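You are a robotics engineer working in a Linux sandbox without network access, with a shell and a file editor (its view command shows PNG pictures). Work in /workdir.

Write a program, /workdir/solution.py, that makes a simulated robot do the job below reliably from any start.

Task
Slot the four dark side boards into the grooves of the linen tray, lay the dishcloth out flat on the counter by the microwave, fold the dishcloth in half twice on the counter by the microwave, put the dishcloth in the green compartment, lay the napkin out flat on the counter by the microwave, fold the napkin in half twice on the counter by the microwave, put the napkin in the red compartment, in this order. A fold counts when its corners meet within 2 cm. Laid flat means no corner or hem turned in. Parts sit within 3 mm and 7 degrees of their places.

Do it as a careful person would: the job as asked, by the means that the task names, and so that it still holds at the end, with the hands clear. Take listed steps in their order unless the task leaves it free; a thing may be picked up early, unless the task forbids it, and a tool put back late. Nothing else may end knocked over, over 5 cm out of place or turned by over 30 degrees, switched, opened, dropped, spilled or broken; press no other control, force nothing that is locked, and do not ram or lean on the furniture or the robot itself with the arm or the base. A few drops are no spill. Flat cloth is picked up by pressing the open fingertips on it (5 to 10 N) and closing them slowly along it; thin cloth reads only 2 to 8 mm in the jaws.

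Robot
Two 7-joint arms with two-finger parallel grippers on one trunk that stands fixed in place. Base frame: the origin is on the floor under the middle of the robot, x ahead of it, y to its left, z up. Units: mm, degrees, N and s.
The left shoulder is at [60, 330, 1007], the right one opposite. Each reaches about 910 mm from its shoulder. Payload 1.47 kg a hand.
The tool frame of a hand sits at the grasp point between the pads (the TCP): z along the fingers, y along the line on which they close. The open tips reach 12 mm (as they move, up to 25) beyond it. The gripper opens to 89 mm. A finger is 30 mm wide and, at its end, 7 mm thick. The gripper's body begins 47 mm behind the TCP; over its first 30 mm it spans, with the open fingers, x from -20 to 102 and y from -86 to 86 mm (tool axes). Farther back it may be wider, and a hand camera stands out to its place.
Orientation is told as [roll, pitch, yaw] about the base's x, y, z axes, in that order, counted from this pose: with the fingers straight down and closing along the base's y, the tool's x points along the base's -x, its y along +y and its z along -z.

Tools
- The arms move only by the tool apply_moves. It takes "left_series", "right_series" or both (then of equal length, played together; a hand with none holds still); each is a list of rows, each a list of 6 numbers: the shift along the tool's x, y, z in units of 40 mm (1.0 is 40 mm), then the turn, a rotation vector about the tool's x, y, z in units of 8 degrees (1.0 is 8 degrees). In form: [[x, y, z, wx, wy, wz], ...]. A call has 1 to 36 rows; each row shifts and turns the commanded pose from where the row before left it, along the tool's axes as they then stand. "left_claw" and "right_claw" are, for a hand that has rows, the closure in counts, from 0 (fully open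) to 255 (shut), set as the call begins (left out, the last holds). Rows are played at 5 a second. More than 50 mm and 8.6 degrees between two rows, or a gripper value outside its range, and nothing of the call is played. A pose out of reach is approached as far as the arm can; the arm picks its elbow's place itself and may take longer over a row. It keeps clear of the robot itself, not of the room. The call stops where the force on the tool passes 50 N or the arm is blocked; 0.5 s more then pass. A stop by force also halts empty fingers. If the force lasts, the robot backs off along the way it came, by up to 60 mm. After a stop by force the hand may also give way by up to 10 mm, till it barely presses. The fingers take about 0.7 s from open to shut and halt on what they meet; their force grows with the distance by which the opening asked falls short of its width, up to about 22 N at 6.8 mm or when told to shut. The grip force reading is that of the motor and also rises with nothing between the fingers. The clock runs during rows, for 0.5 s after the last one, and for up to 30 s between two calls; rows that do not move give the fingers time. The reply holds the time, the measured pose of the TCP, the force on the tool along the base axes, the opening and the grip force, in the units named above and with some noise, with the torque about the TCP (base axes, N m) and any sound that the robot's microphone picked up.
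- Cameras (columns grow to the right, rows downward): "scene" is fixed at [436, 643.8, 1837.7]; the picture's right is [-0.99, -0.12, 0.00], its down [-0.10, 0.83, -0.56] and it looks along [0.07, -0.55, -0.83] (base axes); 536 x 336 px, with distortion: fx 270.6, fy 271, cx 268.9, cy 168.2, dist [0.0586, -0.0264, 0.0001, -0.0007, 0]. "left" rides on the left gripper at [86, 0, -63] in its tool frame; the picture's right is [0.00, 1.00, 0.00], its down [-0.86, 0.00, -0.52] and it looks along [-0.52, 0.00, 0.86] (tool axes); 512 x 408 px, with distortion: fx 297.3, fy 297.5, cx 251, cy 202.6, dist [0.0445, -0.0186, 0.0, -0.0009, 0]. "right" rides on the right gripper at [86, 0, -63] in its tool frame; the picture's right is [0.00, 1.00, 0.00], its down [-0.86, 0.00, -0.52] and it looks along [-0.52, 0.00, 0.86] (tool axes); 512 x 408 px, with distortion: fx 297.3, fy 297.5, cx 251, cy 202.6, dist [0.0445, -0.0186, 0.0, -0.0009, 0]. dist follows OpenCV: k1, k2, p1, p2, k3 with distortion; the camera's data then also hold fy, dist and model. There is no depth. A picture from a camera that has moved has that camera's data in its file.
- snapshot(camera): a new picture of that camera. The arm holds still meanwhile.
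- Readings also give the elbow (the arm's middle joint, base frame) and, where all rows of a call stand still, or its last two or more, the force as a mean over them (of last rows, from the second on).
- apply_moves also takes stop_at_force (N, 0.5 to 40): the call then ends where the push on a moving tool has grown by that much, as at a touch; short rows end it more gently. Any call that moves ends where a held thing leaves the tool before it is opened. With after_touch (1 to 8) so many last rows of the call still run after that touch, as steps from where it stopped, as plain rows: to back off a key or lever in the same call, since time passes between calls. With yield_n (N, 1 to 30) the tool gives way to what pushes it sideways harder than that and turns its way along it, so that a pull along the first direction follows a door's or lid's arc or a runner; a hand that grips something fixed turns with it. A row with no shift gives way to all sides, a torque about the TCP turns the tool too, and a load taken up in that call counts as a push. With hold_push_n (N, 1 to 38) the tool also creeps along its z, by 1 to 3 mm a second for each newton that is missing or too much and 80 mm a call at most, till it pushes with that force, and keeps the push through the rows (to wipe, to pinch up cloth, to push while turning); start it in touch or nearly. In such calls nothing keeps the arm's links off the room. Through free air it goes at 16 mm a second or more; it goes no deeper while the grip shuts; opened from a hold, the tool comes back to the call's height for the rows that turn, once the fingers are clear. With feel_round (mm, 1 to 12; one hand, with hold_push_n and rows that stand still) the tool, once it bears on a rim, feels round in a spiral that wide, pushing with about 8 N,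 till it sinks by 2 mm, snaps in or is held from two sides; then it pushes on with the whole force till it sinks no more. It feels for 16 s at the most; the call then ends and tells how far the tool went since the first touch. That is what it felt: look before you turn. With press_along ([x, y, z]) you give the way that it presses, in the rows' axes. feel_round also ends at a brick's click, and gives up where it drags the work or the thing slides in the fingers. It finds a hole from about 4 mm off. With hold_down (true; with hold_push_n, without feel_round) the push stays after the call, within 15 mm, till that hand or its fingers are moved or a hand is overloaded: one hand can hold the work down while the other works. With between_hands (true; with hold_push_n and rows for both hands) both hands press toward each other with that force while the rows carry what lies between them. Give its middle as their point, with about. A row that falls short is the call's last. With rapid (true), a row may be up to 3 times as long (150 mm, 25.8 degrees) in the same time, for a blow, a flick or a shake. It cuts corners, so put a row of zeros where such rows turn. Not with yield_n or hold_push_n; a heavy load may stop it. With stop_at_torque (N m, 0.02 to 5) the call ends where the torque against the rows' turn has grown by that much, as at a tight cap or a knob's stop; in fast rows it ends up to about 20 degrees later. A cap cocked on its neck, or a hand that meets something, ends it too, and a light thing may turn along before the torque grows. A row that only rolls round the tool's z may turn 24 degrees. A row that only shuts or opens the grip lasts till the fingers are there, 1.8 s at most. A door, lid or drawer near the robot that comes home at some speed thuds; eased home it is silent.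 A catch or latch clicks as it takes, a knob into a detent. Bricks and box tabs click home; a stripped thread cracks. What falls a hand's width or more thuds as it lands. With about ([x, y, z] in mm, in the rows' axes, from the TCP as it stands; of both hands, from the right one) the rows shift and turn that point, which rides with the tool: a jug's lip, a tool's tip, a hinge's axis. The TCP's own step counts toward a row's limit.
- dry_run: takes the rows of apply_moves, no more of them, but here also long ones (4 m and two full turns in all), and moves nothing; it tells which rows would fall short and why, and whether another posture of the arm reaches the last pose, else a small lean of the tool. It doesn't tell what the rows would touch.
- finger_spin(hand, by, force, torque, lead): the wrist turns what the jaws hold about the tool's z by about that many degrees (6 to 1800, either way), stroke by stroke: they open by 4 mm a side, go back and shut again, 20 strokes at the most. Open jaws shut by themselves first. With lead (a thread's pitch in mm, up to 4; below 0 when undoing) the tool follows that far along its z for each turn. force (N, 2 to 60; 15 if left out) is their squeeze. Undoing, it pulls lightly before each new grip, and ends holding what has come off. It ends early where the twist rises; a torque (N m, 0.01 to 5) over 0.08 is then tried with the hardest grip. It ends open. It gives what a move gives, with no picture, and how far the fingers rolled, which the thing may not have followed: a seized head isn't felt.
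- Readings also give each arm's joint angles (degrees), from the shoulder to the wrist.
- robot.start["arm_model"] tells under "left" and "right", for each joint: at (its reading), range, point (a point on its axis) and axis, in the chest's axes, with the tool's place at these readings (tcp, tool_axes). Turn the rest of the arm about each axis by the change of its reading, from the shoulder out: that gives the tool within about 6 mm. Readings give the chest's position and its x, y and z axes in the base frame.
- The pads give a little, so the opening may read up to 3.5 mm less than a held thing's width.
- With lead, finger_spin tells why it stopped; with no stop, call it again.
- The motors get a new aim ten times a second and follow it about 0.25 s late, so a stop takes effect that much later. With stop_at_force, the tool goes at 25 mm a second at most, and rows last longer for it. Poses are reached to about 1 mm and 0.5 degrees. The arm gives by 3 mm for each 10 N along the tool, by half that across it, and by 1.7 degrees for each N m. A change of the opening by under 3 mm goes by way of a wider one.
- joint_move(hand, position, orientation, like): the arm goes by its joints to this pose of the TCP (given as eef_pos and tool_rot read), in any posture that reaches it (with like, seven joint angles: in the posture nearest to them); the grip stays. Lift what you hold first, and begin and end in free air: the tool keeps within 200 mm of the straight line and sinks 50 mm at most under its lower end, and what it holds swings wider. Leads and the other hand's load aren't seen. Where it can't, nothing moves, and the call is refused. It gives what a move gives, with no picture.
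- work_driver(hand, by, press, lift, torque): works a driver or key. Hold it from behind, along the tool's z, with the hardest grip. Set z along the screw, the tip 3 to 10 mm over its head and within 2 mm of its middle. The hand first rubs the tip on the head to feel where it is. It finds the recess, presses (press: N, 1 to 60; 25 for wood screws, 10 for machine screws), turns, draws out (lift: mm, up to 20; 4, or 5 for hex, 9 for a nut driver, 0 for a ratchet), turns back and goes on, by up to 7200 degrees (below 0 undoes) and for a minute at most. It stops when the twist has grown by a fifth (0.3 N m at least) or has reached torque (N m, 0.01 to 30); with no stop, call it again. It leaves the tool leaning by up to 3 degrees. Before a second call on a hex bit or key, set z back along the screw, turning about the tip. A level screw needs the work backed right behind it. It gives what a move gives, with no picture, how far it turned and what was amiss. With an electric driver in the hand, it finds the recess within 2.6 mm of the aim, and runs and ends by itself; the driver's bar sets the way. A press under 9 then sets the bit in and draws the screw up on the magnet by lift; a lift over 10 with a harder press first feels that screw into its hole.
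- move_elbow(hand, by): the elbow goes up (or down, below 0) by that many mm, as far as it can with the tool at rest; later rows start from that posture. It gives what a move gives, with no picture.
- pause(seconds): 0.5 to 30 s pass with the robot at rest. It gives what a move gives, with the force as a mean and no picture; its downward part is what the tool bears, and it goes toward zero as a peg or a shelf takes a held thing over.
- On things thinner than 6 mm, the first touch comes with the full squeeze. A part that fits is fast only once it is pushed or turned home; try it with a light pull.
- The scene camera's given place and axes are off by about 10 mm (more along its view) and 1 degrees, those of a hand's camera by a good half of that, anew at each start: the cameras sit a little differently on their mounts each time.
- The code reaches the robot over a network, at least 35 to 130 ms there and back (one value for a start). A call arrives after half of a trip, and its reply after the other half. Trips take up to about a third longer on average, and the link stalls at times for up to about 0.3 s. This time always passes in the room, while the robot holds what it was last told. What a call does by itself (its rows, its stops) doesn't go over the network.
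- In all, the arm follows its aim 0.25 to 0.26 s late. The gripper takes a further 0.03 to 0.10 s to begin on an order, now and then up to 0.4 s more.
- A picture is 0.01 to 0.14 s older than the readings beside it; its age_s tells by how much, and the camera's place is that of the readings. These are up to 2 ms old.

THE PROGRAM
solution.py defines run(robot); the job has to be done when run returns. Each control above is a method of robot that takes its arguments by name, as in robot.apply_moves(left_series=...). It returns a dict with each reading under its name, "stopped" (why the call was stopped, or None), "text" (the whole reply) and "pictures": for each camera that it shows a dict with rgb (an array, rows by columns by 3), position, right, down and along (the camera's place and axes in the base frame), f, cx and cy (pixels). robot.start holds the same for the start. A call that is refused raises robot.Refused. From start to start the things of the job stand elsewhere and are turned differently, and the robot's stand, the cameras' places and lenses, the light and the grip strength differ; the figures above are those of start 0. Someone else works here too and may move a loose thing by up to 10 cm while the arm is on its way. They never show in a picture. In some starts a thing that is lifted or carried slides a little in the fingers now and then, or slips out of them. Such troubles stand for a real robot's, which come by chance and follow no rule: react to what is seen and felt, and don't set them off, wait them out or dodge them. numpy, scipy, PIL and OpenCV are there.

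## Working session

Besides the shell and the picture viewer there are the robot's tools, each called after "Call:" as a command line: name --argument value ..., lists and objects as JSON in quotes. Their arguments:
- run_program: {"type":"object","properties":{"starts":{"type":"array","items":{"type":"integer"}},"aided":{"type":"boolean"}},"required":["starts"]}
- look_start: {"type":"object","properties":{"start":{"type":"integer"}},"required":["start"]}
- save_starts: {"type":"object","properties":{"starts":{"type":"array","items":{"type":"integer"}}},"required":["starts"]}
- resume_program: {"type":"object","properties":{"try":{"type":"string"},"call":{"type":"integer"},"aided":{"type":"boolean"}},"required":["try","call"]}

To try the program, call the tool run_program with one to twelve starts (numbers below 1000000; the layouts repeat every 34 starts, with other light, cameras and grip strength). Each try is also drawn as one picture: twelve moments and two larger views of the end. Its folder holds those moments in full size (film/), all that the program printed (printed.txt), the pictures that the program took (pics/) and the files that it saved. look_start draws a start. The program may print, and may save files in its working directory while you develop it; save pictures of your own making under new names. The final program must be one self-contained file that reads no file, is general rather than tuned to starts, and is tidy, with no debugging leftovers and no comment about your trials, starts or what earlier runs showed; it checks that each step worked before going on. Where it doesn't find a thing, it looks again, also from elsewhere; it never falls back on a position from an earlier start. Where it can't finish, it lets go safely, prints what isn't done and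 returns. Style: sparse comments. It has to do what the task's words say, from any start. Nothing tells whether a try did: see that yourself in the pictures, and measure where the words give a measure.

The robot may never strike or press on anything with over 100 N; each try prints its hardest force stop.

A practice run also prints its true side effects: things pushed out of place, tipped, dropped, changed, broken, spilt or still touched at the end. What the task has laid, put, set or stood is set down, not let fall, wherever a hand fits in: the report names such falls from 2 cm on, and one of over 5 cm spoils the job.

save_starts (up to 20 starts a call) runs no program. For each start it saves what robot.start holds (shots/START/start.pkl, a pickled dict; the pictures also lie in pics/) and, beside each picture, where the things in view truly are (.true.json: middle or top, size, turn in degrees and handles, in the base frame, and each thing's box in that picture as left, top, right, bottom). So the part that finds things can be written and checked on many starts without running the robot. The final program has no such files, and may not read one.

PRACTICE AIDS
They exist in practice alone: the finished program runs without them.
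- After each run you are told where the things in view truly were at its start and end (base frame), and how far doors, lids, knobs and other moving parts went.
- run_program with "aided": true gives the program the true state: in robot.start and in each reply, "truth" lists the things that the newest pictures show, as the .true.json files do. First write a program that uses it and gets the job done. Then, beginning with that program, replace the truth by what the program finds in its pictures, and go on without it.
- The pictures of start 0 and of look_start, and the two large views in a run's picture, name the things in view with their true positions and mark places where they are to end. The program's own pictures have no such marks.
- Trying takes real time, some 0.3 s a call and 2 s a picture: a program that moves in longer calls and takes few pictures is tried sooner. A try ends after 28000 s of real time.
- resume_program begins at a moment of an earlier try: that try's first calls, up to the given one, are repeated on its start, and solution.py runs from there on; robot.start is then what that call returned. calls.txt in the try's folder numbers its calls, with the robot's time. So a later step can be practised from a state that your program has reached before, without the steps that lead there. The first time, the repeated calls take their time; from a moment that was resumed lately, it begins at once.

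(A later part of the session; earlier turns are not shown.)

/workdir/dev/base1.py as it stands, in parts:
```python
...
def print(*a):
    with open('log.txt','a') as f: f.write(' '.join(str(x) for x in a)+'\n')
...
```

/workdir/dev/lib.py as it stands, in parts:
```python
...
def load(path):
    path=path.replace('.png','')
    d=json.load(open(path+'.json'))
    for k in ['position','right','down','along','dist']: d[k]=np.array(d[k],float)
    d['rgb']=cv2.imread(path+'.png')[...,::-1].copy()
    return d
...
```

```bash
cd /workdir && ls && ls parts dev runs && cat parts/a_core.py
```

```text
__pycache__
dev
parts
pics
runs
shots
solution.py
start0
dev:
base0.py
base1.py
dbg.py
lg.sh
lib.py
mk.sh
mont.py
scenes0.png
scenes1.png
scenes2.png
sol.py
summ.py
t_boards.py
v.png

parts:
a_core.py
b_tray.py
c_boardsee.py
f_survey.py
g_boards.py

runs:
003_start0
004_start0
005_start0
005_start1
005_start2
005_start4
006_start0
006_start1
007_start13
007_start14
007_start3
007_start33
008_start13
008_start14
008_start3
008_start33
009_start3
010_start13
010_start3
"""Build the linen tray, then flatten, fold and stow the dishcloth and the napkin."""
import itertools

import cv2
import numpy as np
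from scipy import ndimage
from scipy.optimize import least_squares
from scipy.spatial.transform import Rotation

HANDS = ("left", "right")
SIDE = {"left": 1, "right": -1}
OTHER = {"left": "right", "right": "left"}
FINGERS_DOWN = np.diag([-1.0, 1.0, -1.0])
OPEN = 88.7
TIP = 24.5
WRIST_BACK, WRIST_ASIDE, ARM_SPAN = 247.0, 76.0, 636.0

DISC_GAP, DISC_RADIUS, TRAY_FLOOR = 194.0, 30.0, 16.0
BOARD_LENGTH, BOARD_THICK, BOARD_HEIGHT, BOARD_TOP = 180.0, 6.0, 54.0, 59.0
GROOVES = [(95, 98, 90), (95, -98, 90), (-2, 194, 0), (-2, -194, 0)]


class Failure(Exception):
    """A step that cannot be completed."""


def unit(v):
    return np.asarray(v, float) / max(np.linalg.norm(v), 1e-9)


def heading(degrees):
    return np.array([np.cos(np.radians(degrees)), np.sin(np.radians(degrees))])


def bearing(v):
    return np.degrees(np.arctan2(v[1], v[0]))


def nearest(angle, to, period=360):
    return to + (angle - to + period / 2) % period - period / 2


def pose(xy, z, yaw, lean=(0, 0)):
    """TCP place, unwrapped yaw, and the level direction in which the fingers lean (degrees)."""
    return np.array([xy[0], xy[1], z, yaw, lean[0], lean[1]], float)


def shifted(p, xy=(0, 0), z=0.0):
    return p + pose(xy, z, 0)


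def lean_matrix(lean):
    return Rotation.from_rotvec([lean[1], -lean[0], 0], degrees=True).as_matrix()


def axes(p):
    return lean_matrix(p[4:]) @ Rotation.from_euler("z", p[3], degrees=True).as_matrix() @ FINGERS_DOWN


def pose_of(place, frame, near_yaw):
    z = frame[:, 2]
    lean = np.degrees(np.arctan2(np.hypot(z[0], z[1]), -z[2])) * unit(z[:2])
    spin = lean_matrix(lean).T @ frame @ FINGERS_DOWN
    return pose(place, place[2], nearest(bearing(spin[:, 0]), near_yaw), lean)


def row_between(a, b):
    frame = axes(a)
    turn = Rotation.from_matrix(frame.T @ axes(b)).as_rotvec(degrees=True)
    return np.r_[frame.T @ (b[:3] - a[:3]) / 40, turn / 8].tolist()


class View:
    """A picture with its camera; mount corrects the given place and axes, in the camera's frame."""

    def __init__(self, picture, mount=(0,) * 6):
        self.picture = picture
        self.rgb = picture["rgb"]
        given = Rotation.from_matrix(np.array([picture[k] for k in ("right", "down", "along")]).T)
        self.origin = np.array(picture["position"]) + given.apply(mount[:3])
        self.frame = (given * Rotation.from_rotvec(mount[3:], degrees=True)).as_matrix()
        self.lens = np.array([[picture["f"], 0, picture["cx"]],
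                              [0, picture.get("fy", picture["f"]), picture["cy"]], [0, 0, 1]])
        self.dist = np.array(picture.get("dist", np.zeros(5)), float)

    def rays(self, pixels):
        flat = cv2.undistortPoints(np.asarray(pixels, float).reshape(-1, 1, 2), self.lens, self.dist)[:, 0]
        return np.c_[flat, np.ones(len(flat))] @ self.frame.T

    def on_level(self, pixels, z):
        rays = self.rays(pixels)
        return self.origin[:2] + rays[:, :2] * ((z - self.origin[2]) / np.minimum(rays[:, 2:], -1e-3))

    def project(self, points):
        local = (np.asarray(points, float) - self.origin) @ self.frame
        depth = np.maximum(local[..., 2], 1e-3)
        x, y = local[..., 0] / depth, local[..., 1] / depth
        r = np.minimum(x * x + y * y, 2.0)
        k1, k2, p1, p2, k3 = self.dist
        gain = 1 + r * (k1 + r * (k2 + r * k3))
        x, y = np.clip(x, -3, 3), np.clip(y, -3, 3)
        u = x * gain + 2 * p1 * x * y + p2 * (r + 2 * x * x)
        v = y * gain + 2 * p2 * x * y + p1 * (r + 2 * y * y)
        return np.stack([u, v], -1) * np.diag(self.lens)[:2] + self.lens[:2, 2]

    def sample(self, image, xy, z, outside=0):
        """Values of an image at the level places xy (rows by columns by 2)."""
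        pixels = self.project(np.dstack([xy, np.broadcast_to(z, xy.shape[:2])])).astype(np.float32)
        return cv2.remap(image, pixels, None, cv2.INTER_LINEAR, borderValue=outside)

    def tints(self):
        """Log ratios of red and of blue to green."""
        light = np.log(cv2.GaussianBlur(self.rgb.astype(np.float32), (0, 0), 0.6) + 6)
        return light[..., 0] - light[..., 1], light[..., 2] - light[..., 1]


class Arms:
    """Moves the hands through absolute poses and keeps the latest readings."""

    def __init__(self, robot):
        self.robot = robot
        self.reading = robot.start
        self.mount = {hand: np.zeros(6) for hand in HANDS}
        chest = np.array(robot.start["chest position"])
        self.shoulder = {hand: chest + robot.start["arm_model"][hand]["point"][0] for hand in HANDS}
        self.aim = {hand: self.measured(hand) for hand in HANDS}

    def measured(self, hand):
        place = self.reading[hand + "_eef_pos"]
        turn = Rotation.from_euler("xyz", self.reading[hand + "_tool_rot"], degrees=True)
        wound = SIDE[hand] * (self.reading[hand + "_joint angles"][6] + 180)
        return pose_of(place, turn.as_matrix() @ FINGERS_DOWN, bearing(self.outward(hand, place)) + wound)

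    def width(self, hand):
        return self.reading[hand + "_grip_width"]

    def force(self, hand):
        return np.array(self.reading[hand + "_force"])

    def span(self, hand, p):
        """Distance from the shoulder to the wrist that the pose needs."""
        z = axes(p)[:, 2]
        arm = p[:3] - WRIST_BACK * z - self.shoulder[hand]
        return np.hypot(arm @ z, np.linalg.norm(arm - (arm @ z) * z) - WRIST_ASIDE)

    def outward(self, hand, xy):
        return unit(xy[:2] - self.shoulder[hand][:2])

    def reaching(self, hand, p, way=None, most=65):
        """The pose with the least added lean that brings it within reach."""
        way = self.outward(hand, p) if way is None else way
        options = [p + pose((0, 0), 0, 0, way * lean) for lean in range(most + 1)]
        return min(options, key=lambda q: max(self.span(hand, q), ARM_SPAN))

    def move(self, paths, step=100, turn=22, grip=None, rest=0, **options):
        """Play the hands' waypoints together; returns why it stopped early, or None."""
        paths = {hand: np.atleast_2d(path) for hand, path in paths.items()}
        tracks = {hand: [self.aim[hand]] for hand in paths}
        for leg in range(max(map(len, paths.values()))):
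            goals = {hand: path[min(leg, len(path) - 1)] for hand, path in paths.items()}
            gaps = np.array([goals[hand] - tracks[hand][-1] for hand in paths])
            shift = np.linalg.norm(gaps[:, :3], axis=1).max() / (step[leg] if np.ndim(step) else step)
            swing = (np.abs(gaps[:, 3]) + np.linalg.norm(gaps[:, 4:], axis=1)).max() / turn
            count = int(np.ceil(max(shift, swing, 0.5)))
            for hand in paths:
                tracks[hand] += list(np.linspace(tracks[hand][-1], goals[hand], count + 1)[1:])
        for hand, track in tracks.items():
            track += [track[-1]] * rest
            opening = grip.get(hand) if isinstance(grip, dict) else grip
            if opening is not None:
                options[hand + "_claw"] = int(np.clip(round(255 * (1 - opening / OPEN)), 0, 255))
        for first in range(0, len(track) - 1, 36):
            parts = {hand: track[first:first + 37] for hand, track in tracks.items()}
            series = {hand + "_series": [row_between(a, b) for a, b in zip(part, part[1:])]
                      for hand, part in parts.items()}
            rows = np.concatenate(list(series.values()))
            if np.linalg.norm(rows[:, :3], axis=1).max() > 1.24 or np.linalg.norm(rows[:, 3:], axis=1).max() > 1.06:
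                series["rapid"] = True
            self.reading = self.robot.apply_moves(**series, **options)
            for hand, part in parts.items():
                short = np.linalg.norm(self.measured(hand) - part[-1]) > 9 + 0.5 * np.linalg.norm(self.force(hand))
                drifted = short or self.reading["stopped"] or "hold_push_n" in options
                if short and not self.reading["stopped"] and "hold_push_n" not in options: say(self, hand, "SHORT %s" % part[-1].round().tolist())  #D
                self.aim[hand] = self.measured(hand) if drifted else part[-1]
            if self.reading["stopped"]:
                if "as was asked" not in self.reading["stopped"]: log("STOP", self.reading["clock"], self.reading["stopped"])  #D
                break
        return self.reading["stopped"]

    def grip(self, hands, opening, rest=0):
        return self.move({hand: self.aim[hand] for hand in hands}, grip=opening, rest=rest)

    def settle(self, hand, goal, point, within=0.3):
        """Nudge the hand until a point that rides with it is level with where the goal would put it."""
        local = axes(goal).T @ (point - goal[:3])
        for _ in range(4):
            now = self.measured(hand)
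            gap = (point - now[:3] - axes(now) @ local)[:2]
            if np.linalg.norm(gap) < within:
                break
            self.move({hand: shifted(self.aim[hand], gap)})

    def look(self, camera):
        return View(self.robot.snapshot(camera=camera)["pictures"][camera], self.mount[camera])

    def viewpoint(self, hand, target, distance, yaw, lean, right=0.0, down=-0.15):
        """A reachable pose that shows the target above the fingers in the hand's picture."""
        start = View(self.robot.start["pictures"][hand])
        turn = Rotation.from_euler("xyz", self.robot.start[hand + "_tool_rot"], degrees=True)
        tool = turn.as_matrix() @ FINGERS_DOWN
        sight = tool.T @ (start.origin - self.robot.start[hand + "_eef_pos"]
                          + distance * start.frame @ unit([right, down, 1]))
        options = []
        for extra in range(0, 41, 2):
            p = pose((0, 0), 0, yaw, lean + extra * self.outward(hand, target))
            p[:3] = target - axes(p) @ sight
            options.append(p)
        return min(options, key=lambda q: max(self.span(hand, q), ARM_SPAN - 15))
```

```bash
cd /workdir && cat parts/b_tray.py parts/c_boardsee.py
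```

```text
def sharp_edge(view, points, normals, reach):
    """Slide pixels along their normals to where the colour is halfway between its two sides."""
    offsets = np.linspace(-reach, reach, 21)
    taps = (points[:, None] + offsets[:, None] * normals[:, None]).astype(np.float32)
    profile = cv2.remap(view.rgb.astype(np.float32), taps, None, cv2.INTER_LINEAR)
    inner, outer = profile[:, :2].mean(1, keepdims=True), profile[:, -2:].mean(1, keepdims=True)
    share = ((profile - inner) * (outer - inner)).sum(2) / (((outer - inner) ** 2).sum(2) + 1e-6)
    beyond = np.clip(2 * share - 0.5, 0, 1).sum(1)
    return points + normals * ((len(offsets) / 2 - beyond) * (offsets[1] - offsets[0]))[:, None]


def disc_outlines(view):
    """Outlines of the round green and red marks that lie on light wood."""
    red, blue = view.tints()
    wood = (red > 0.05) & (red < 0.55) & (blue < -0.18)
    found = {"green": [], "red": []}
    for colour, level in (("green", -0.12 - red), ("red", red - 0.66), ("red", red - 0.42)):
        fine = cv2.resize(level, None, fx=3, fy=3, interpolation=cv2.INTER_LINEAR) > 0
        for contour in cv2.findContours(fine.astype(np.uint8), cv2.RETR_LIST, cv2.CHAIN_APPROX_NONE)[0]:
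            if len(contour) < 40:
                continue
            outline = (contour[:, 0] - 1) / 3.0
            centre, size, angle = cv2.fitEllipse(outline.astype(np.float32))
            if not min(size) > max(3, 0.3 * max(size)):
                continue
            frame = np.array([heading(angle), heading(angle + 90)])
            roundness = np.abs(np.linalg.norm(2 * (outline - centre) @ frame.T / size, axis=1) - 1).max()
            spokes = heading(np.arange(0, 360, 10)).T * size / 2 @ frame
            ring = np.rint(centre + spokes * (1.05 + 7 / min(size))).astype(int)
            inside = (ring >= 0).all() and (ring < red.shape[::-1]).all()
            if roundness < 0.02 + 3 / min(size) and inside and wood[ring[:, 1], ring[:, 0]].mean() > 0.7:
                normals = spokes / np.linalg.norm(spokes, axis=1, keepdims=True)
                found[colour].append(sharp_edge(view, centre + spokes, normals, min(4, min(size) / 3)))
    return found


def locate_marks(view):
    """Rough places of the two marks from one picture, by their known size and spacing."""
    found = disc_outlines(view)
    for outlines in itertools.product(found["green"], found["red"]):
        rims = [view.on_level(outline, view.origin[2] - 1) - view.origin[:2] for outline in outlines]
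        circles = [cv2.minEnclosingCircle((1000 * rim).astype(np.float32)) for rim in rims]
        centres = np.array([centre for centre, _ in circles]) / 1000
        drop = DISC_GAP / np.linalg.norm(centres[1] - centres[0])
        if all(abs(radius / 1000 * drop / DISC_RADIUS - 1) < 0.25 for _, radius in circles):
            return view.origin + drop * np.c_[centres, [-1, -1]]
    return None


class Tray:
    """The tray's frame: midway between the marks, y toward the red one, z on its floor."""

    def __init__(self, x, y, z, yaw):
        self.xy, self.z, self.yaw = np.array([x, y]), z, yaw

    @classmethod
    def from_marks(cls, marks):
        return cls(*marks.mean(0), bearing(marks[1] - marks[0]) - 90)

    def place(self, x, y):
        return self.xy + x * heading(self.yaw) + y * heading(self.yaw + 90)

    def mark(self, colour):
        return self.place(0, DISC_GAP / 2 * (1 if colour == "red" else -1))

    def sightings(self, view, within=45):
        """The marks that the picture shows about where they are expected."""
        seen = {}
        for colour, outlines in disc_outlines(view).items():
            for outline in outlines:
                rim = view.on_level(outline, self.z)
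                radius = np.linalg.norm(rim - rim.mean(0), axis=1).mean()
                if np.linalg.norm(rim.mean(0) - self.mark(colour)) < within and abs(radius - DISC_RADIUS) < 8:
                    seen[colour] = (view.picture, colour, outline)
        return list(seen.values())


def fit_tray(sightings, tray, mount, free_mount):
    """Fit the tray, and with free_mount the camera's mount and the tray's height, to the marks' outlines."""
    def unpack(v):
        return Tray(v[0], v[1], v[5] if free_mount else tray.z, v[2]), (v[6:] if free_mount else mount)

    def misfit(v):
        guess, seat = unpack(v)
        errors = [seat * [0.1, 0.1, 0.1, 1, 1, 1]]
        for picture, colour, outline in sightings:
            rim = View(picture, seat).on_level(outline, guess.z)
            errors.append(np.linalg.norm(rim - guess.mark(colour), axis=1) - v[3 + (colour == "red")])
        return np.concatenate(errors)

    first = [*tray.xy, tray.yaw, DISC_RADIUS, DISC_RADIUS] + ([tray.z, *mount] if free_mount else [])
    fit = least_squares(misfit, first)
    return (*unpack(fit.x), np.sqrt(np.mean(fit.fun[6:] ** 2)))


def level_grid(centre, yaw, along, across):
    """Level places, rows running along the heading yaw and columns to its left."""
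    return centre + along[:, None, None] * heading(yaw) + across[None, :, None] * heading(yaw + 90)


def dark_wood(view):
    red, blue = view.tints()
    return (red > 0.25) & (red < 0.85) & (red + 0.55 * blue > 0.12) & (blue < -0.08)


def standing_boards(views, centre, z):
    """Top edges of boards: narrow brown stripes that all the views put at the same place at height z."""
    span = np.arange(-260.0, 260.0)
    tops = [(view, view.rgb[..., 0] * dark_wood(view).astype(np.float32)) for view in views]
    shade = np.min([view.sample(top, level_grid(centre, 0, span, span), z) for view, top in tops], axis=0)
    hits = []
    for yaw in np.arange(-90, 90, 1.0):
        taps = (level_grid(-span[0], yaw, span, span)[..., ::-1]).astype(np.float32)
        turned = cv2.blur(cv2.remap(shade, taps, None, cv2.INTER_LINEAR), (3, 1))
        flank = np.maximum(np.roll(turned, 6, 1), np.roll(turned, -6, 1))
        score = cv2.blur(np.clip((turned - flank) / (0.4 * turned + 12), 0, 1), (5, int(BOARD_LENGTH) - 1))
        peaks = np.argwhere((score > 0.45) & (score == cv2.dilate(score, np.ones((61, 15)))))
        hits += [(score[i, j], centre + span[i] * heading(yaw) + span[j] * heading(yaw + 90), yaw) for i, j in peaks]
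    boards = []
    for score, middle, yaw in sorted(hits, key=lambda hit: -hit[0]):
        if all(abs((middle - other) @ heading(turn + 90)) > 10 or np.linalg.norm(middle - other) > 120
               for other, turn in boards):
            boards.append((middle, yaw))
            log("  board", float(score), middle, yaw)  #D
    return boards


def board_close_up(view, middle, yaw, z):
    """Refine a top edge's middle from the half that lies under the camera; None if it isn't there."""
    across, light = np.arange(-12, 12.1, 0.25), np.log(view.rgb.astype(np.float32) + 20)
    half = int(BOARD_THICK / 2 / 0.25)
    stations, offsets = np.array([35.0, 53.0, 71.0]), []
    brown = dark_wood(view).astype(np.float32)
    for station in stations:
        grid = level_grid(middle, yaw, station + np.arange(-9, 9, 0.5), across)
        slope = ndimage.gaussian_filter1d(view.sample(light, grid, z).mean(0), 1.5, axis=0, order=1)
        edge = np.sqrt(np.linalg.norm(slope, axis=1))
        share = ndimage.uniform_filter1d(view.sample(brown, grid, z).mean(0), 2 * half - 6)
        offsets.append(across[np.argmax(np.roll(edge, half) * np.roll(edge, -half) * share * (np.abs(across) < 9))])
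    if np.ptp(offsets) > 1.6:
        return None
    middle = middle + np.mean(offsets) * heading(yaw + 90)
    along = BOARD_LENGTH / 2 + np.arange(-70, 10, 0.25)
    grid = level_grid(middle, yaw, along, np.arange(-2, 2.1, 0.5))
    edge = np.linalg.norm(ndimage.gaussian_filter1d(
        view.sample(view.rgb.astype(np.float32), grid, z).mean(1), 2, axis=0, order=1), axis=1)
    share = view.sample(brown, grid, z).mean(1)
    end = np.argmax(edge * (np.abs(along - BOARD_LENGTH / 2) < 8))
    if share[:end].mean() < 0.8 or edge[end] < 2.5:
        return None
    return middle + (along[end] - BOARD_LENGTH / 2) * heading(yaw)
```

```bash
cd /workdir && cat parts/f_survey.py parts/g_boards.py; cat dev/mk.sh dev/dbg.py dev/t_boards.py dev/lg.sh dev/mont.py dev/lib.py
```

```text
class Workplace:
    """The arms, and what has been measured of the tray and the counter."""

    def __init__(self, robot):
        self.arms = Arms(robot)
        self.tray = None
        self.counter = None

    def rest_pose(self, hand):
        shoulder = self.arms.shoulder[hand]
        return pose(shoulder[:2] + [400, 30 * SIDE[hand]], shoulder[2] + 170, 180 * SIDE[hand])

    def survey(self):
        """Find the tray, and calibrate each hand's camera on its marks."""
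        arms = self.arms
        for camera in ("scene", "left", "right"):
            marks = locate_marks(View(arms.robot.start["pictures"][camera]))
            if marks is not None:
                self.tray = Tray.from_marks(marks)
        arms.move({hand: self.rest_pose(hand) for hand in HANDS})
        if self.tray is None:
            self.tray = Tray.from_marks(self.search_tray("right"))
        self.calibrate("left")
        arms.move({"left": self.rest_pose("left")})
        self.calibrate("right")
        self.counter = self.tray.z - TRAY_FLOOR

    def search_tray(self, hand):
        arms = self.arms
        for x, y in itertools.product((450, 520), (180, 300, 60)):
            place = arms.shoulder[hand] + [x, -y * SIDE[hand], 260]
            arms.move({hand: arms.reaching(hand, pose(place, place[2], 180 * SIDE[hand], (20, 0)))})
            marks = locate_marks(arms.look(hand))
            if marks is not None:
                return marks
        raise Failure("the linen tray was not found")

    def calibrate(self, hand):
        arms = self.arms
        stations = [(400, 180, 30, 0.0, -0.2), (330, 100, 15, 0.0, 0.05), (330, 150, 10, 0.3, -0.2),
                    (200, 180, 25, 0.0, -0.05), (320, 200, 0, -0.3, -0.25), (330, 255, 15, 0.0, 0.05)]
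        for _ in range(3):
            sightings = []
            for distance, yaw, lean, right, down in stations:
                middle = np.r_[self.tray.xy, self.tray.z]
                lean = lean * arms.outward(hand, middle)
                arms.move({hand: arms.viewpoint(hand, middle, distance, yaw * SIDE[hand], lean, right, down)}, rest=1)
                sightings += self.tray.sightings(arms.look(hand))
            if len(sightings) >= 8:
                tray, mount, misfit = fit_tray(sightings, self.tray, np.zeros(6), True)
                log("calib", hand, len(sightings), tray.xy, tray.z, tray.yaw, mount, misfit)  #D
                if misfit < 0.5:
                    self.tray, arms.mount[hand] = tray, mount
                    return
            self.tray = Tray.from_marks(self.search_tray(hand))
        raise Failure("the %s camera could not be calibrated" % hand)

    def relocate_tray(self, hand):
        arms, tray = self.arms, self.tray
        for shift in (0, 0, 40, -40):
            target = np.r_[tray.place(0, shift), tray.z]
            above = arms.viewpoint(hand, target, 260, 180 * SIDE[hand] + tray.yaw, 20 * heading(tray.yaw))
            arms.move({hand: above}, step=45, turn=14, rest=1)
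            sightings = tray.sightings(arms.look(hand))
            if len(sightings) == 2:
                self.tray = fit_tray(sightings, tray, arms.mount[hand], False)[0]
                log("tray", self.tray.xy, self.tray.yaw)  #D
                return
            tray = Tray.from_marks(self.search_tray(hand))
            tray.z = self.tray.z
        raise Failure("the linen tray was lost")

    def tray_offset(self, view):
        """How far the marks in this picture lie from where they are expected; None if unseen."""
        gaps = []
        for _, colour, outline in self.tray.sightings(view):
            rim = view.on_level(outline, self.tray.z) - self.tray.mark(colour)
            gaps.append(np.linalg.lstsq(np.c_[2 * rim, np.ones(len(rim))], (rim ** 2).sum(1), rcond=None)[0][:2])
        return np.mean(gaps, axis=0) if gaps else None


class Joiner:
    """Moves the side boards from the rack into the tray's grooves with the right hand."""

    HAND = "right"
    LEAN, DIP, CARRY = 20.0, 2.5, 72.0
    GRASP = np.array([6.0, 4.0])

    def __init__(self, place):
        self.place, self.arms = place, place.arms
        self.top = place.counter + BOARD_TOP
        self.depth = TRAY_FLOOR + BOARD_HEIGHT - BOARD_TOP
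        self.grasp = self.GRASP.copy()
        self.waiting = []

    def holding(self, middle, yaw, rise=0.0, dip=0.0):
        """The hand's pose with the held board's top edge at middle, raised, and dipped at its near end."""
        ahead = self.grasp[0] - np.radians(dip) * (BOARD_HEIGHT + self.grasp[1])
        return pose(middle + ahead * heading(yaw), self.top + self.grasp[1] + rise, yaw - 180,
                    (self.LEAN + dip) * heading(yaw))

    def has_board(self):
        return 2 < self.arms.width(self.HAND) < 8

    def find_boards(self):
        arms, tray = self.arms, self.place.tray
        for spot in ((0, -290), (90, -330), (0, -420), (140, -150)):
            centre, views = tray.place(*spot), []
            for lean in (-10, 10):
                above = arms.viewpoint(self.HAND, np.r_[centre, self.top], 310, -180, (25, lean))
                arms.move({self.HAND: above}, grip=OPEN, rest=1)
                views.append(arms.look(self.HAND))
            boards = [(middle, yaw) for middle, yaw in standing_boards(views, centre, self.top)
                      if min(np.linalg.norm(middle - tray.place(x, y)) for x, y, _ in GROOVES) > 15]
            if boards:
                return sorted(boards, key=lambda board: np.linalg.norm(board[0] - tray.xy))
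        raise Failure("no side board was found")

    def fetch(self):
        arms, hand = self.arms, self.HAND
        self.grasp = self.GRASP.copy()
        for _ in range(5):
            self.waiting = self.waiting or self.find_boards()
            middle, yaw = self.waiting.pop(0)
            ahead = middle + 15 * heading(yaw)
            arms.move({hand: [self.holding(ahead, yaw, self.CARRY), self.holding(ahead, yaw, 36)]},
                      step=[80, 30], grip=22, rest=1)
            rough = middle  #D
            middle = board_close_up(arms.look(hand), middle, yaw, self.top)
            log("closeup", None if middle is None else middle - rough)  #D
            if middle is not None:
                path = [self.holding(middle, yaw, 29), self.holding(middle, yaw)]
                if not arms.move({hand: path}, step=5, stop_at_force=5):
                    arms.grip([hand], 0)
                    if self.has_board():
                        now = arms.measured(hand)
                        self.grasp = np.array([(now[:2] - middle) @ heading(yaw), now[2] - self.top])
                        arms.move({hand: [shifted(arms.aim[hand], z=z) for z in (16, self.CARRY)]}, step=[6, 30])
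                        if self.has_board():
                            return
                    arms.grip([hand], 22)
            arms.move({hand: shifted(arms.aim[hand], z=60)}, step=30)
            self.waiting = []
        raise Failure("a side board could not be picked up")

    def line_up(self, groove):
        """Hover over the groove, and measure it and the held board in one picture."""
        arms, hand = self.arms, self.HAND
        for _ in range(3):
            tray = self.place.tray
            middle, yaw = tray.place(*groove[:2]), tray.yaw + groove[2]
            arms.move({hand: self.holding(middle, yaw, self.CARRY)}, step=45, turn=14, rest=1)
            view = arms.look(hand)
            offset = self.place.tray_offset(view)
            if offset is not None and np.linalg.norm(offset) < 2:
                now = arms.measured(hand)
                held = board_close_up(view, now[:2] - self.grasp[0] * heading(yaw), yaw, now[2] - self.grasp[1])
                log("offset", offset, "grasp", self.grasp, "inhand", None if held is None else np.array([heading(yaw), heading(yaw + 90)]) @ (now[:2] - held))  #D
                if held is not None:
                    self.grasp[0] = (now[:2] - held) @ heading(yaw)
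                return middle + offset, yaw
            self.place.relocate_tray(hand)
        raise Failure("the linen tray keeps moving")

    def slot(self, middle, yaw):
        """Dip the near corner into the groove, slide it to the groove's end, and lower the rest."""
        arms, hand = self.arms, self.HAND
        drop = np.radians(self.DIP) * (BOARD_LENGTH / 2 + self.grasp[0])

        def dipped(along, aside, corner_height):
            return self.holding(middle + along * heading(yaw) + aside * heading(yaw + 90), yaw,
                                self.depth + drop + corner_height, self.DIP)

        for aside in (0, 0.8, -0.8, 1.6, -1.6):
            corner = middle + (3 - BOARD_LENGTH / 2) * heading(yaw) + aside * heading(yaw + 90)
            arms.aim[hand] = arms.measured(hand)
            arms.move({hand: [dipped(3, aside, 6), dipped(3, aside, 2)]}, step=[25, 4])
            arms.settle(hand, dipped(3, aside, 2), np.r_[corner, self.place.tray.z + 2], 0.45)
            arms.aim[hand] = dipped(3, aside, 2 + arms.measured(hand)[2] - dipped(3, aside, 2)[2])
            arms.move({hand: dipped(3, aside, -4.5)}, step=2, stop_at_force=2.5)
            say(arms, hand, "corner %s" % (arms.measured(hand) - dipped(3, 0, 0)).round(1))  #D
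            if arms.measured(hand)[2] < dipped(3, aside, -2.2)[2]:
                break
        else:
            return False
        for along in (-1.5, -3):
            arms.move({hand: dipped(along, aside, -4.5)}, step=2)
            say(arms, hand, "slid %s" % (arms.measured(hand) - dipped(0, 0, 0)).round(1))  #D
            level = self.holding(middle + (along + 1) * heading(yaw) + aside * heading(yaw + 90), yaw)
            arms.move({hand: [dipped(along, aside, -9.3), shifted(level, z=1.5), shifted(level, z=-3)]},
                      step=2, turn=1, stop_at_force=6)
            say(arms, hand, "down %s" % (arms.measured(hand) - level).round(1))  #D
            if arms.measured(hand)[2] < level[2] + 4:
                return True
        return False

    def release_and_press(self, middle, yaw):
        """Let go, and press on the top edge to feel that the board is home."""
        arms, hand = self.arms, self.HAND
        arms.grip([hand], 18)
        over = pose(middle, self.top + 36, yaw - 180, self.LEAN * heading(yaw))
        arms.move({hand: [shifted(arms.aim[hand], z=34), over]}, step=20)
        arms.move({hand: [over, over, shifted(over, z=-16)]}, step=3, grip=0, stop_at_force=4)
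        say(arms, hand, "pressed %.1f" % (arms.measured(hand)[2] - self.top))  #D
        arms.move({hand: shifted(over, z=20)})

    def build(self):
        for groove in GROOVES:
            self.fetch()
            middle, yaw = self.line_up(groove)
            if not self.slot(middle, yaw):
                raise Failure("slot")
            self.release_and_press(middle, yaw)
            self.place.relocate_tray(self.HAND)
#!/bin/bash
# mk.sh tailfile
cd /workdir; cat parts/[a-y]_*.py dev/dbg.py > dev/sol.py; cat dev/sol.py "$1" > solution.py; python3 -m py_compile solution.py


import time as _time, pickle as _pickle
_T0=_time.time()
def log(*a):
    with open('log.txt','a') as f: f.write(' '.join(str(np.round(x,1).tolist()) if isinstance(x,np.ndarray) else (f'{x:.2f}' if isinstance(x,float) else str(x)) for x in a)+'\n')
def say(a,h,tag=''):
    l=a.reading
    log(tag,h[0],'t',l['clock'],'rt',round(_time.time()-_T0),a.measured(h),'F',l[h+'_force'],'w',l[h+'_grip_width'],l[h+'_gripper_force'],'q',[round(x) for x in l[h+'_joint angles']])
def which(robot):
    p=robot.start['pictures']['scene']['position'][0]
    T={0:436,1:427.6,2:1085.6,4:776.3,6:1123.1,9:685.9,16:1131.3,21:944.0,24:1114.7,26:1128.9,27:476.8,31:317.7}
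    return min(T,key=lambda k:abs(T[k]-p))
def run(robot):
    import traceback
    try: trial(robot)
    except Exception: log(traceback.format_exc()[-600:])
def trial(robot):
    w=Workplace(robot); a=w.arms; w.survey(); say(a,'right')
    _pickle.dump((a.mount,vars(w.tray)),open('cal.pkl','wb'))
    Joiner(w).build()
    T=w.tray
    a.move({'right':a.viewpoint('right',np.r_[T.place(0,-60),T.z],400,-180,(25,0))}); 
    for t in robot.snapshot(camera='right').get('truth',[]):
        if t['name'] in('side board','linen tray'): log(t['name'],t['centre'],t['yaw'],t['tilt'])
    a.move({'right':w.rest_pose('right')})
    for xy,d in (((130,420),450),((130,330),330),((230,520),330)):
        a.move({'left':a.viewpoint('left',np.r_[T.place(*xy),910],d,180,(25,0))},rest=1); a.look('left'); say(a,'left')
#!/bin/bash
# lg.sh start [width]
cat $(ls -d /workdir/runs/*_start$1* | grep -E "_start$1(\$|[^0-9])" | tail -1)/log.txt | sed -E 's/ rt [0-9]+ \[[^]]*\]//; s/ q \[.*//; s/  +/ /g' | cut -c1-${2:-150}
import sys,cv2,numpy as np,glob,os
# mont.py cols scale files...
cols=int(sys.argv[1]); sc=float(sys.argv[2]); fs=sys.argv[3:]
ims=[]
for f in fs:
    a=cv2.imread(f); a=cv2.resize(a,None,fx=sc,fy=sc,interpolation=cv2.INTER_CUBIC if sc>1 else cv2.INTER_AREA)
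    cv2.putText(a,os.path.basename(f)[:-4],(4,14),0,0.5,(0,0,0),3);cv2.putText(a,os.path.basename(f)[:-4],(4,14),0,0.5,(0,255,255),1)
    ims.append(a)
H=max(a.shape[0] for a in ims);W=max(a.shape[1] for a in ims)
rows=(len(ims)+cols-1)//cols
m=np.zeros((rows*H,cols*W,3),np.uint8)
for i,a in enumerate(ims): m[i//cols*H:i//cols*H+a.shape[0],i%cols*W:i%cols*W+a.shape[1]]=a
cv2.imwrite('/workdir/dev/v.png',m)
import json,pickle,numpy as np,cv2
from scipy.spatial.transform import Rotation as Rot
def load(path):
    path=path.replace('.png','')
    d=json.load(open(path+'.json'))
    for k in ['position','right','down','along','dist']: d[k]=np.array(d[k],float)
    d['rgb']=cv2.imread(path+'.png')[...,::-1].copy()
    return d
def proj(p,X):
    R=np.array([p['right'],p['down'],p['along']])
    c=(np.asarray(X,float)-p['position'])@R.T
    z=np.maximum(c[...,2],1e-3)
    x=c[...,0]/z;y=c[...,1]/z;r=x*x+y*y
    k1,k2,p1,p2,k3=p['dist']
    rr=np.minimum(r,2.0)
    g=1+k1*rr+k2*rr*rr+k3*rr**3
    u=x*g+2*p1*x*y+p2*(r+2*x*x);v=y*g+p1*(r+2*y*y)+2*p2*x*y
    o=np.stack([u*p['f']+p['cx'],v*p['fy']+p['cy']],-1)
    o[r>3]=-1e4
    return o
def ortho(p,z,x0,x1,y0,y1,res=1.0,grid=50):
    xs=np.arange(x0,x1,res);ys=np.arange(y0,y1,res)
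    X,Y=np.meshgrid(xs,ys,indexing='ij')
    uv=proj(p,np.stack([X,Y,np.full_like(X,z)],-1)).astype(np.float32)
    o=cv2.remap(p['rgb'],uv[...,0],uv[...,1],cv2.INTER_CUBIC)
    if grid:
        for x in range(int(np.ceil(x0/grid))*grid,int(x1),grid):
            r=int((x-x0)/res);o[r,::6]=(0,0,255);cv2.putText(o,str(x),(0,r-2),0,0.35,(0,0,255),1)
        for y in range(int(np.ceil(y0/grid))*grid,int(y1),grid):
            c=int((y-y0)/res);o[::6,c]=(0,0,255);cv2.putText(o,str(y),(c+2,10),0,0.35,(0,0,255),1)
    return o
def save(a,f='/workdir/dev/v.png'): cv2.imwrite(f,a[...,::-1] if a.ndim==3 else a)
```

```bash
cd /workdir && dev/lg.sh 3; echo; dev/lg.sh 13; ls runs/010_start3/pics | grep png | tr '\n' ' '; ls runs/010_start13/pics | grep png | tr '\n' ' '
```

```text
calib left 11 [553.5, -95.7] 925.15 0.09 [4.4, -0.1, -11.4, 0.3, 0.2, 0.2] 0.19
calib right 12 [554.4, -96.0] 926.29 -0.01 [0.2, 5.6, 1.1, 0.2, 0.3, -0.1] 0.18
 r t 26.70 F [0.2, 0.2, 0.2] w 88.70 0.30
 board 0.99 [536.8, -404.6] 5.00
 board 0.98 [531.0, -337.9] 5.00
 board 0.96 [532.9, -370.8] 5.00
 board 0.96 [538.7, -437.6] 5.00
closeup [2.0, 0.4]
offset [-0.0, 0.1] grasp [6.1, 3.9] inhand [9.3, 0.8]
corner [ 0.8 -0.3 -4.5 -0.2 -0.2 -0.2] r t 44.40 F [-1.0, -0.3, -0.3] w 6.00 26.50
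slid [ 1.5 -1.2 -4.3 -0.2 -0.2 0. ] r t 45.60 F [-0.2, 2.0, 0.4] w 6.00 27.30
down [ 1.1 -1.2 0. 0.1 0.1 -0.1] r t 48.00 F [-0.4, -0.4, 3.9] w 6.00 27.30
pressed 27.7 r t 53.10 F [-0.4, -0.3, 1.4] w 0.10 22.00
tray [555.0, -97.4] -0.38
closeup [0.5, -0.5]
offset [-0.0, -0.3] grasp [4.1, 3.2] inhand [-1.7, 0.9]
corner [ 1.1 0.7 0.4 0.2 0. -0. ] r t 70.00 F [0.8, 0.4, 1.1] w 6.20 27.00
corner [-1. -1.2 0.1 0.2 0. 0.1] r t 73.80 F [0.4, -1.2, -0.3] w 6.20 27.60
corner [ 0.5 -0.1 -0.2 0.2 0. -0. ] r t 77.50 F [0.2, -0.1, 0.1] w 6.20 27.30
corner [-0.7 0.1 -0.1 -0.4 -0.3 -0.1] r t 82.00 F [-1.1, 0.0, 0.5] w 6.20 27.30
corner [ 1.5 -0.2 -0.5 0.2 0. -0.2] r t 84.40 F [0.4, 0.3, 0.0] w 6.20 27.00
Traceback (most recent call last):
 File "solution.py", line 603, in run
 try: trial(robot)
 ~~~~~^^^^^^^
 File "solution.py", line 608, in trial
 Joiner(w).build()
 ~~~~~~~~~~~~~~~^^
 File "solution.py", line 585, in build
 raise Failure("slot")
<run_path>.Failure: slot


calib left 11 [503.7, -146.2] 925.58 0.01 [-3.9, 5.9, -6.5, -0.4, 0.5, -0.1] 0.19
calib right 12 [504.6, -145.6] 926.26 -0.15 [-7.1, -2.3, 6.7, -0.8, -0.1, -0.0] 0.18
 r t 24.90 F [-0.2, -0.2, -0.5] w 88.80 0.10
 board 0.97 [499.6, -389.8] 4.00
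 board 0.97 [503.9, -456.7] 3.00
 board 0.96 [501.1, -422.8] 3.00
 board 0.94 [505.6, -489.6] 3.00
closeup None
 board 0.97 [499.6, -389.8] 4.00
 board 0.96 [503.9, -456.7] 3.00
 board 0.95 [501.1, -422.8] 3.00
 board 0.95 [505.6, -489.6] 3.00
closeup [3.7, 1.3]
offset [0.3, 0.6] grasp [6.4, 4.2] inhand [10.9, 0.8]
corner [ 0.3 -1. -1.9 -0.2 -0.2 0.2] r t 53.00 F [-0.8, -0.3, -0.7] w 6.00 21.20
corner [-1.4 0.6 -4.4 0.5 0.3 0. ] r t 57.80 F [-0.3, 0.4, 0.4] w 6.00 21.00
slid [-1.6 -0.8 -4. 0.5 0.2 0.2] r t 58.90 F [-0.6, 1.5, 0.0] w 6.00 21.20
down [-0.3 0.4 0.2 0.3 0.2 0.2] r t 61.30 F [-0.8, -0.6, 5.5] w 6.00 21.30
pressed 27.8 r t 66.30 F [-0.4, -0.1, 1.0] w 0.00 17.70
tray [504.7, -146.4] -0.21
closeup [3.2, 1.0]
offset [0.7, 1.0] grasp [4.9, 3.6] inhand [8.6, 1.0]
corner [ 0.2 -0.5 -4.6 -0.6 0. -0.2] r t 85.70 F [-2.4, -0.2, 0.0] w 6.00 21.70
slid [ 0.3 -0.6 -3.5 -0.5 0.2 -0.1] r t 86.90 F [0.1, 0.2, 0.8] w 6.00 21.50
down [ 0.3 -0.9 -0.1 -0. 0.1 0.2] r t 89.20 F [-1.5, -0.9, 4.4] w 6.00 21.10
pressed 27.7 r t 94.30 F [0.0, 0.4, 0.8] w 0.20 17.40
tray [505.2, -146.8] -0.22
closeup [4.0, 0.8]
offset [-0.4, 0.2] grasp [6.1, 3.2] inhand [6.1, 0.5]
corner [-0.1 -0.4 -1.8 0. 0.2 0. ] r t 113.60 F [0.0, -0.1, -0.8] w 6.00 21.10
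corner [ 1.6 0.5 -3.3 -0. -0.2 -0.1] r t 119.10 F [0.3, 0.2, -1.5] w 6.00 20.80
slid [-0. 0.7 -4.5 0.2 0. -0.1] r t 120.20 F [1.9, -1.4, 0.2] w 6.00 21.30
down [ 0.7 0.4 -0.2 0. 0.1 0.1] r t 122.60 F [-1.0, -2.1, 3.1] w 6.00 21.40
pressed 27.4 r t 127.20 F [0.4, 0.1, 0.8] w 0.00 17.80
tray [503.3, -146.1] 0.42
closeup [3.5, 0.5]
offset [0.3, -0.0] grasp [3.5, 4.3] inhand [-1.7, 0.1]
corner [ 0.2 -0.6 0.3 -0.2 -0.2 -0.2] r t 144.70 F [-0.7, 0.6, -0.6] w 5.80 20.70
corner [-0.3 0.4 0.6 -0.3 0.1 -0. ] r t 148.40 F [-0.1, -0.8, 0.3] w 5.80 21.40
corner [ 0.4 -0.1 0.5 0.2 0.1 0.2] r t 153.70 F [1.4, -0.3, 0.6] w 5.80 21.20
corner [-0.7 1.8 0.3 0.2 -0. 0.2] r t 155.80 F [0.3, -0.7, 0.6] w 5.80 21.00
corner [ 0.6 -2.2 -0.2 -0.3 -0.1 -0. ] r t 161.20 F [0.2, -1.0, 0.4] w 5.80 20.80
Traceback (most recent call last):
 File "solution.py", line 603, in run
 try: trial(robot)
 ~~~~~^^^^^^^
 File "solution.py", line 608, in trial
 Joiner(w).build()
 ~~~~~~~~~~~~~~~^^
 File "solution.py", line 585, in build
 raise Failure("slot")
<run_path>.Failure: slot

000_left.png 000_right.png 000_scene.png 003_left.png 006_left.png 008_left.png 010_left.png 013_left.png 015_left.png 019_right.png 021_right.png 023_right.png 026_right.png 028_right.png 030_right.png 033_right.png 035_right.png 037_right.png 044_right.png 056_right.png 059_right.png 065_right.png 000_left.png 000_right.png 000_scene.png 003_left.png 006_left.png 008_left.png 010_left.png 012_left.png 015_left.png 018_right.png 021_right.png 023_right.png 025_right.png 028_right.png 030_right.png 032_right.png 035_right.png 037_right.png 041_right.png 043_right.png 046_right.png 052_right.png 071_right.png 074_right.png 080_right.png 097_right.png 100_right.png 106_right.png 128_right.png 130_right.png 136_right.png 
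```

```bash
cd /workdir && cat > /tmp/v1.py <<'E'
import sys,pickle; sys.path.insert(0,'dev')
import os; os.chdir('/workdir')
from sol import *; import lib
ims=[]
for run,names in (('010_start3',['037','044','059','065']),('010_start13',['046','052','130','136'])):
    for n in names:
        p=lib.load(f'runs/{run}/pics/{n}_right.png'); ims.append(f'runs/{run}/pics/{n}_right.png')
print(' '.join(ims))
E
python3 dev/mont.py 4 0.9 $(python3 /tmp/v1.py)
```

```text
(no output)
```

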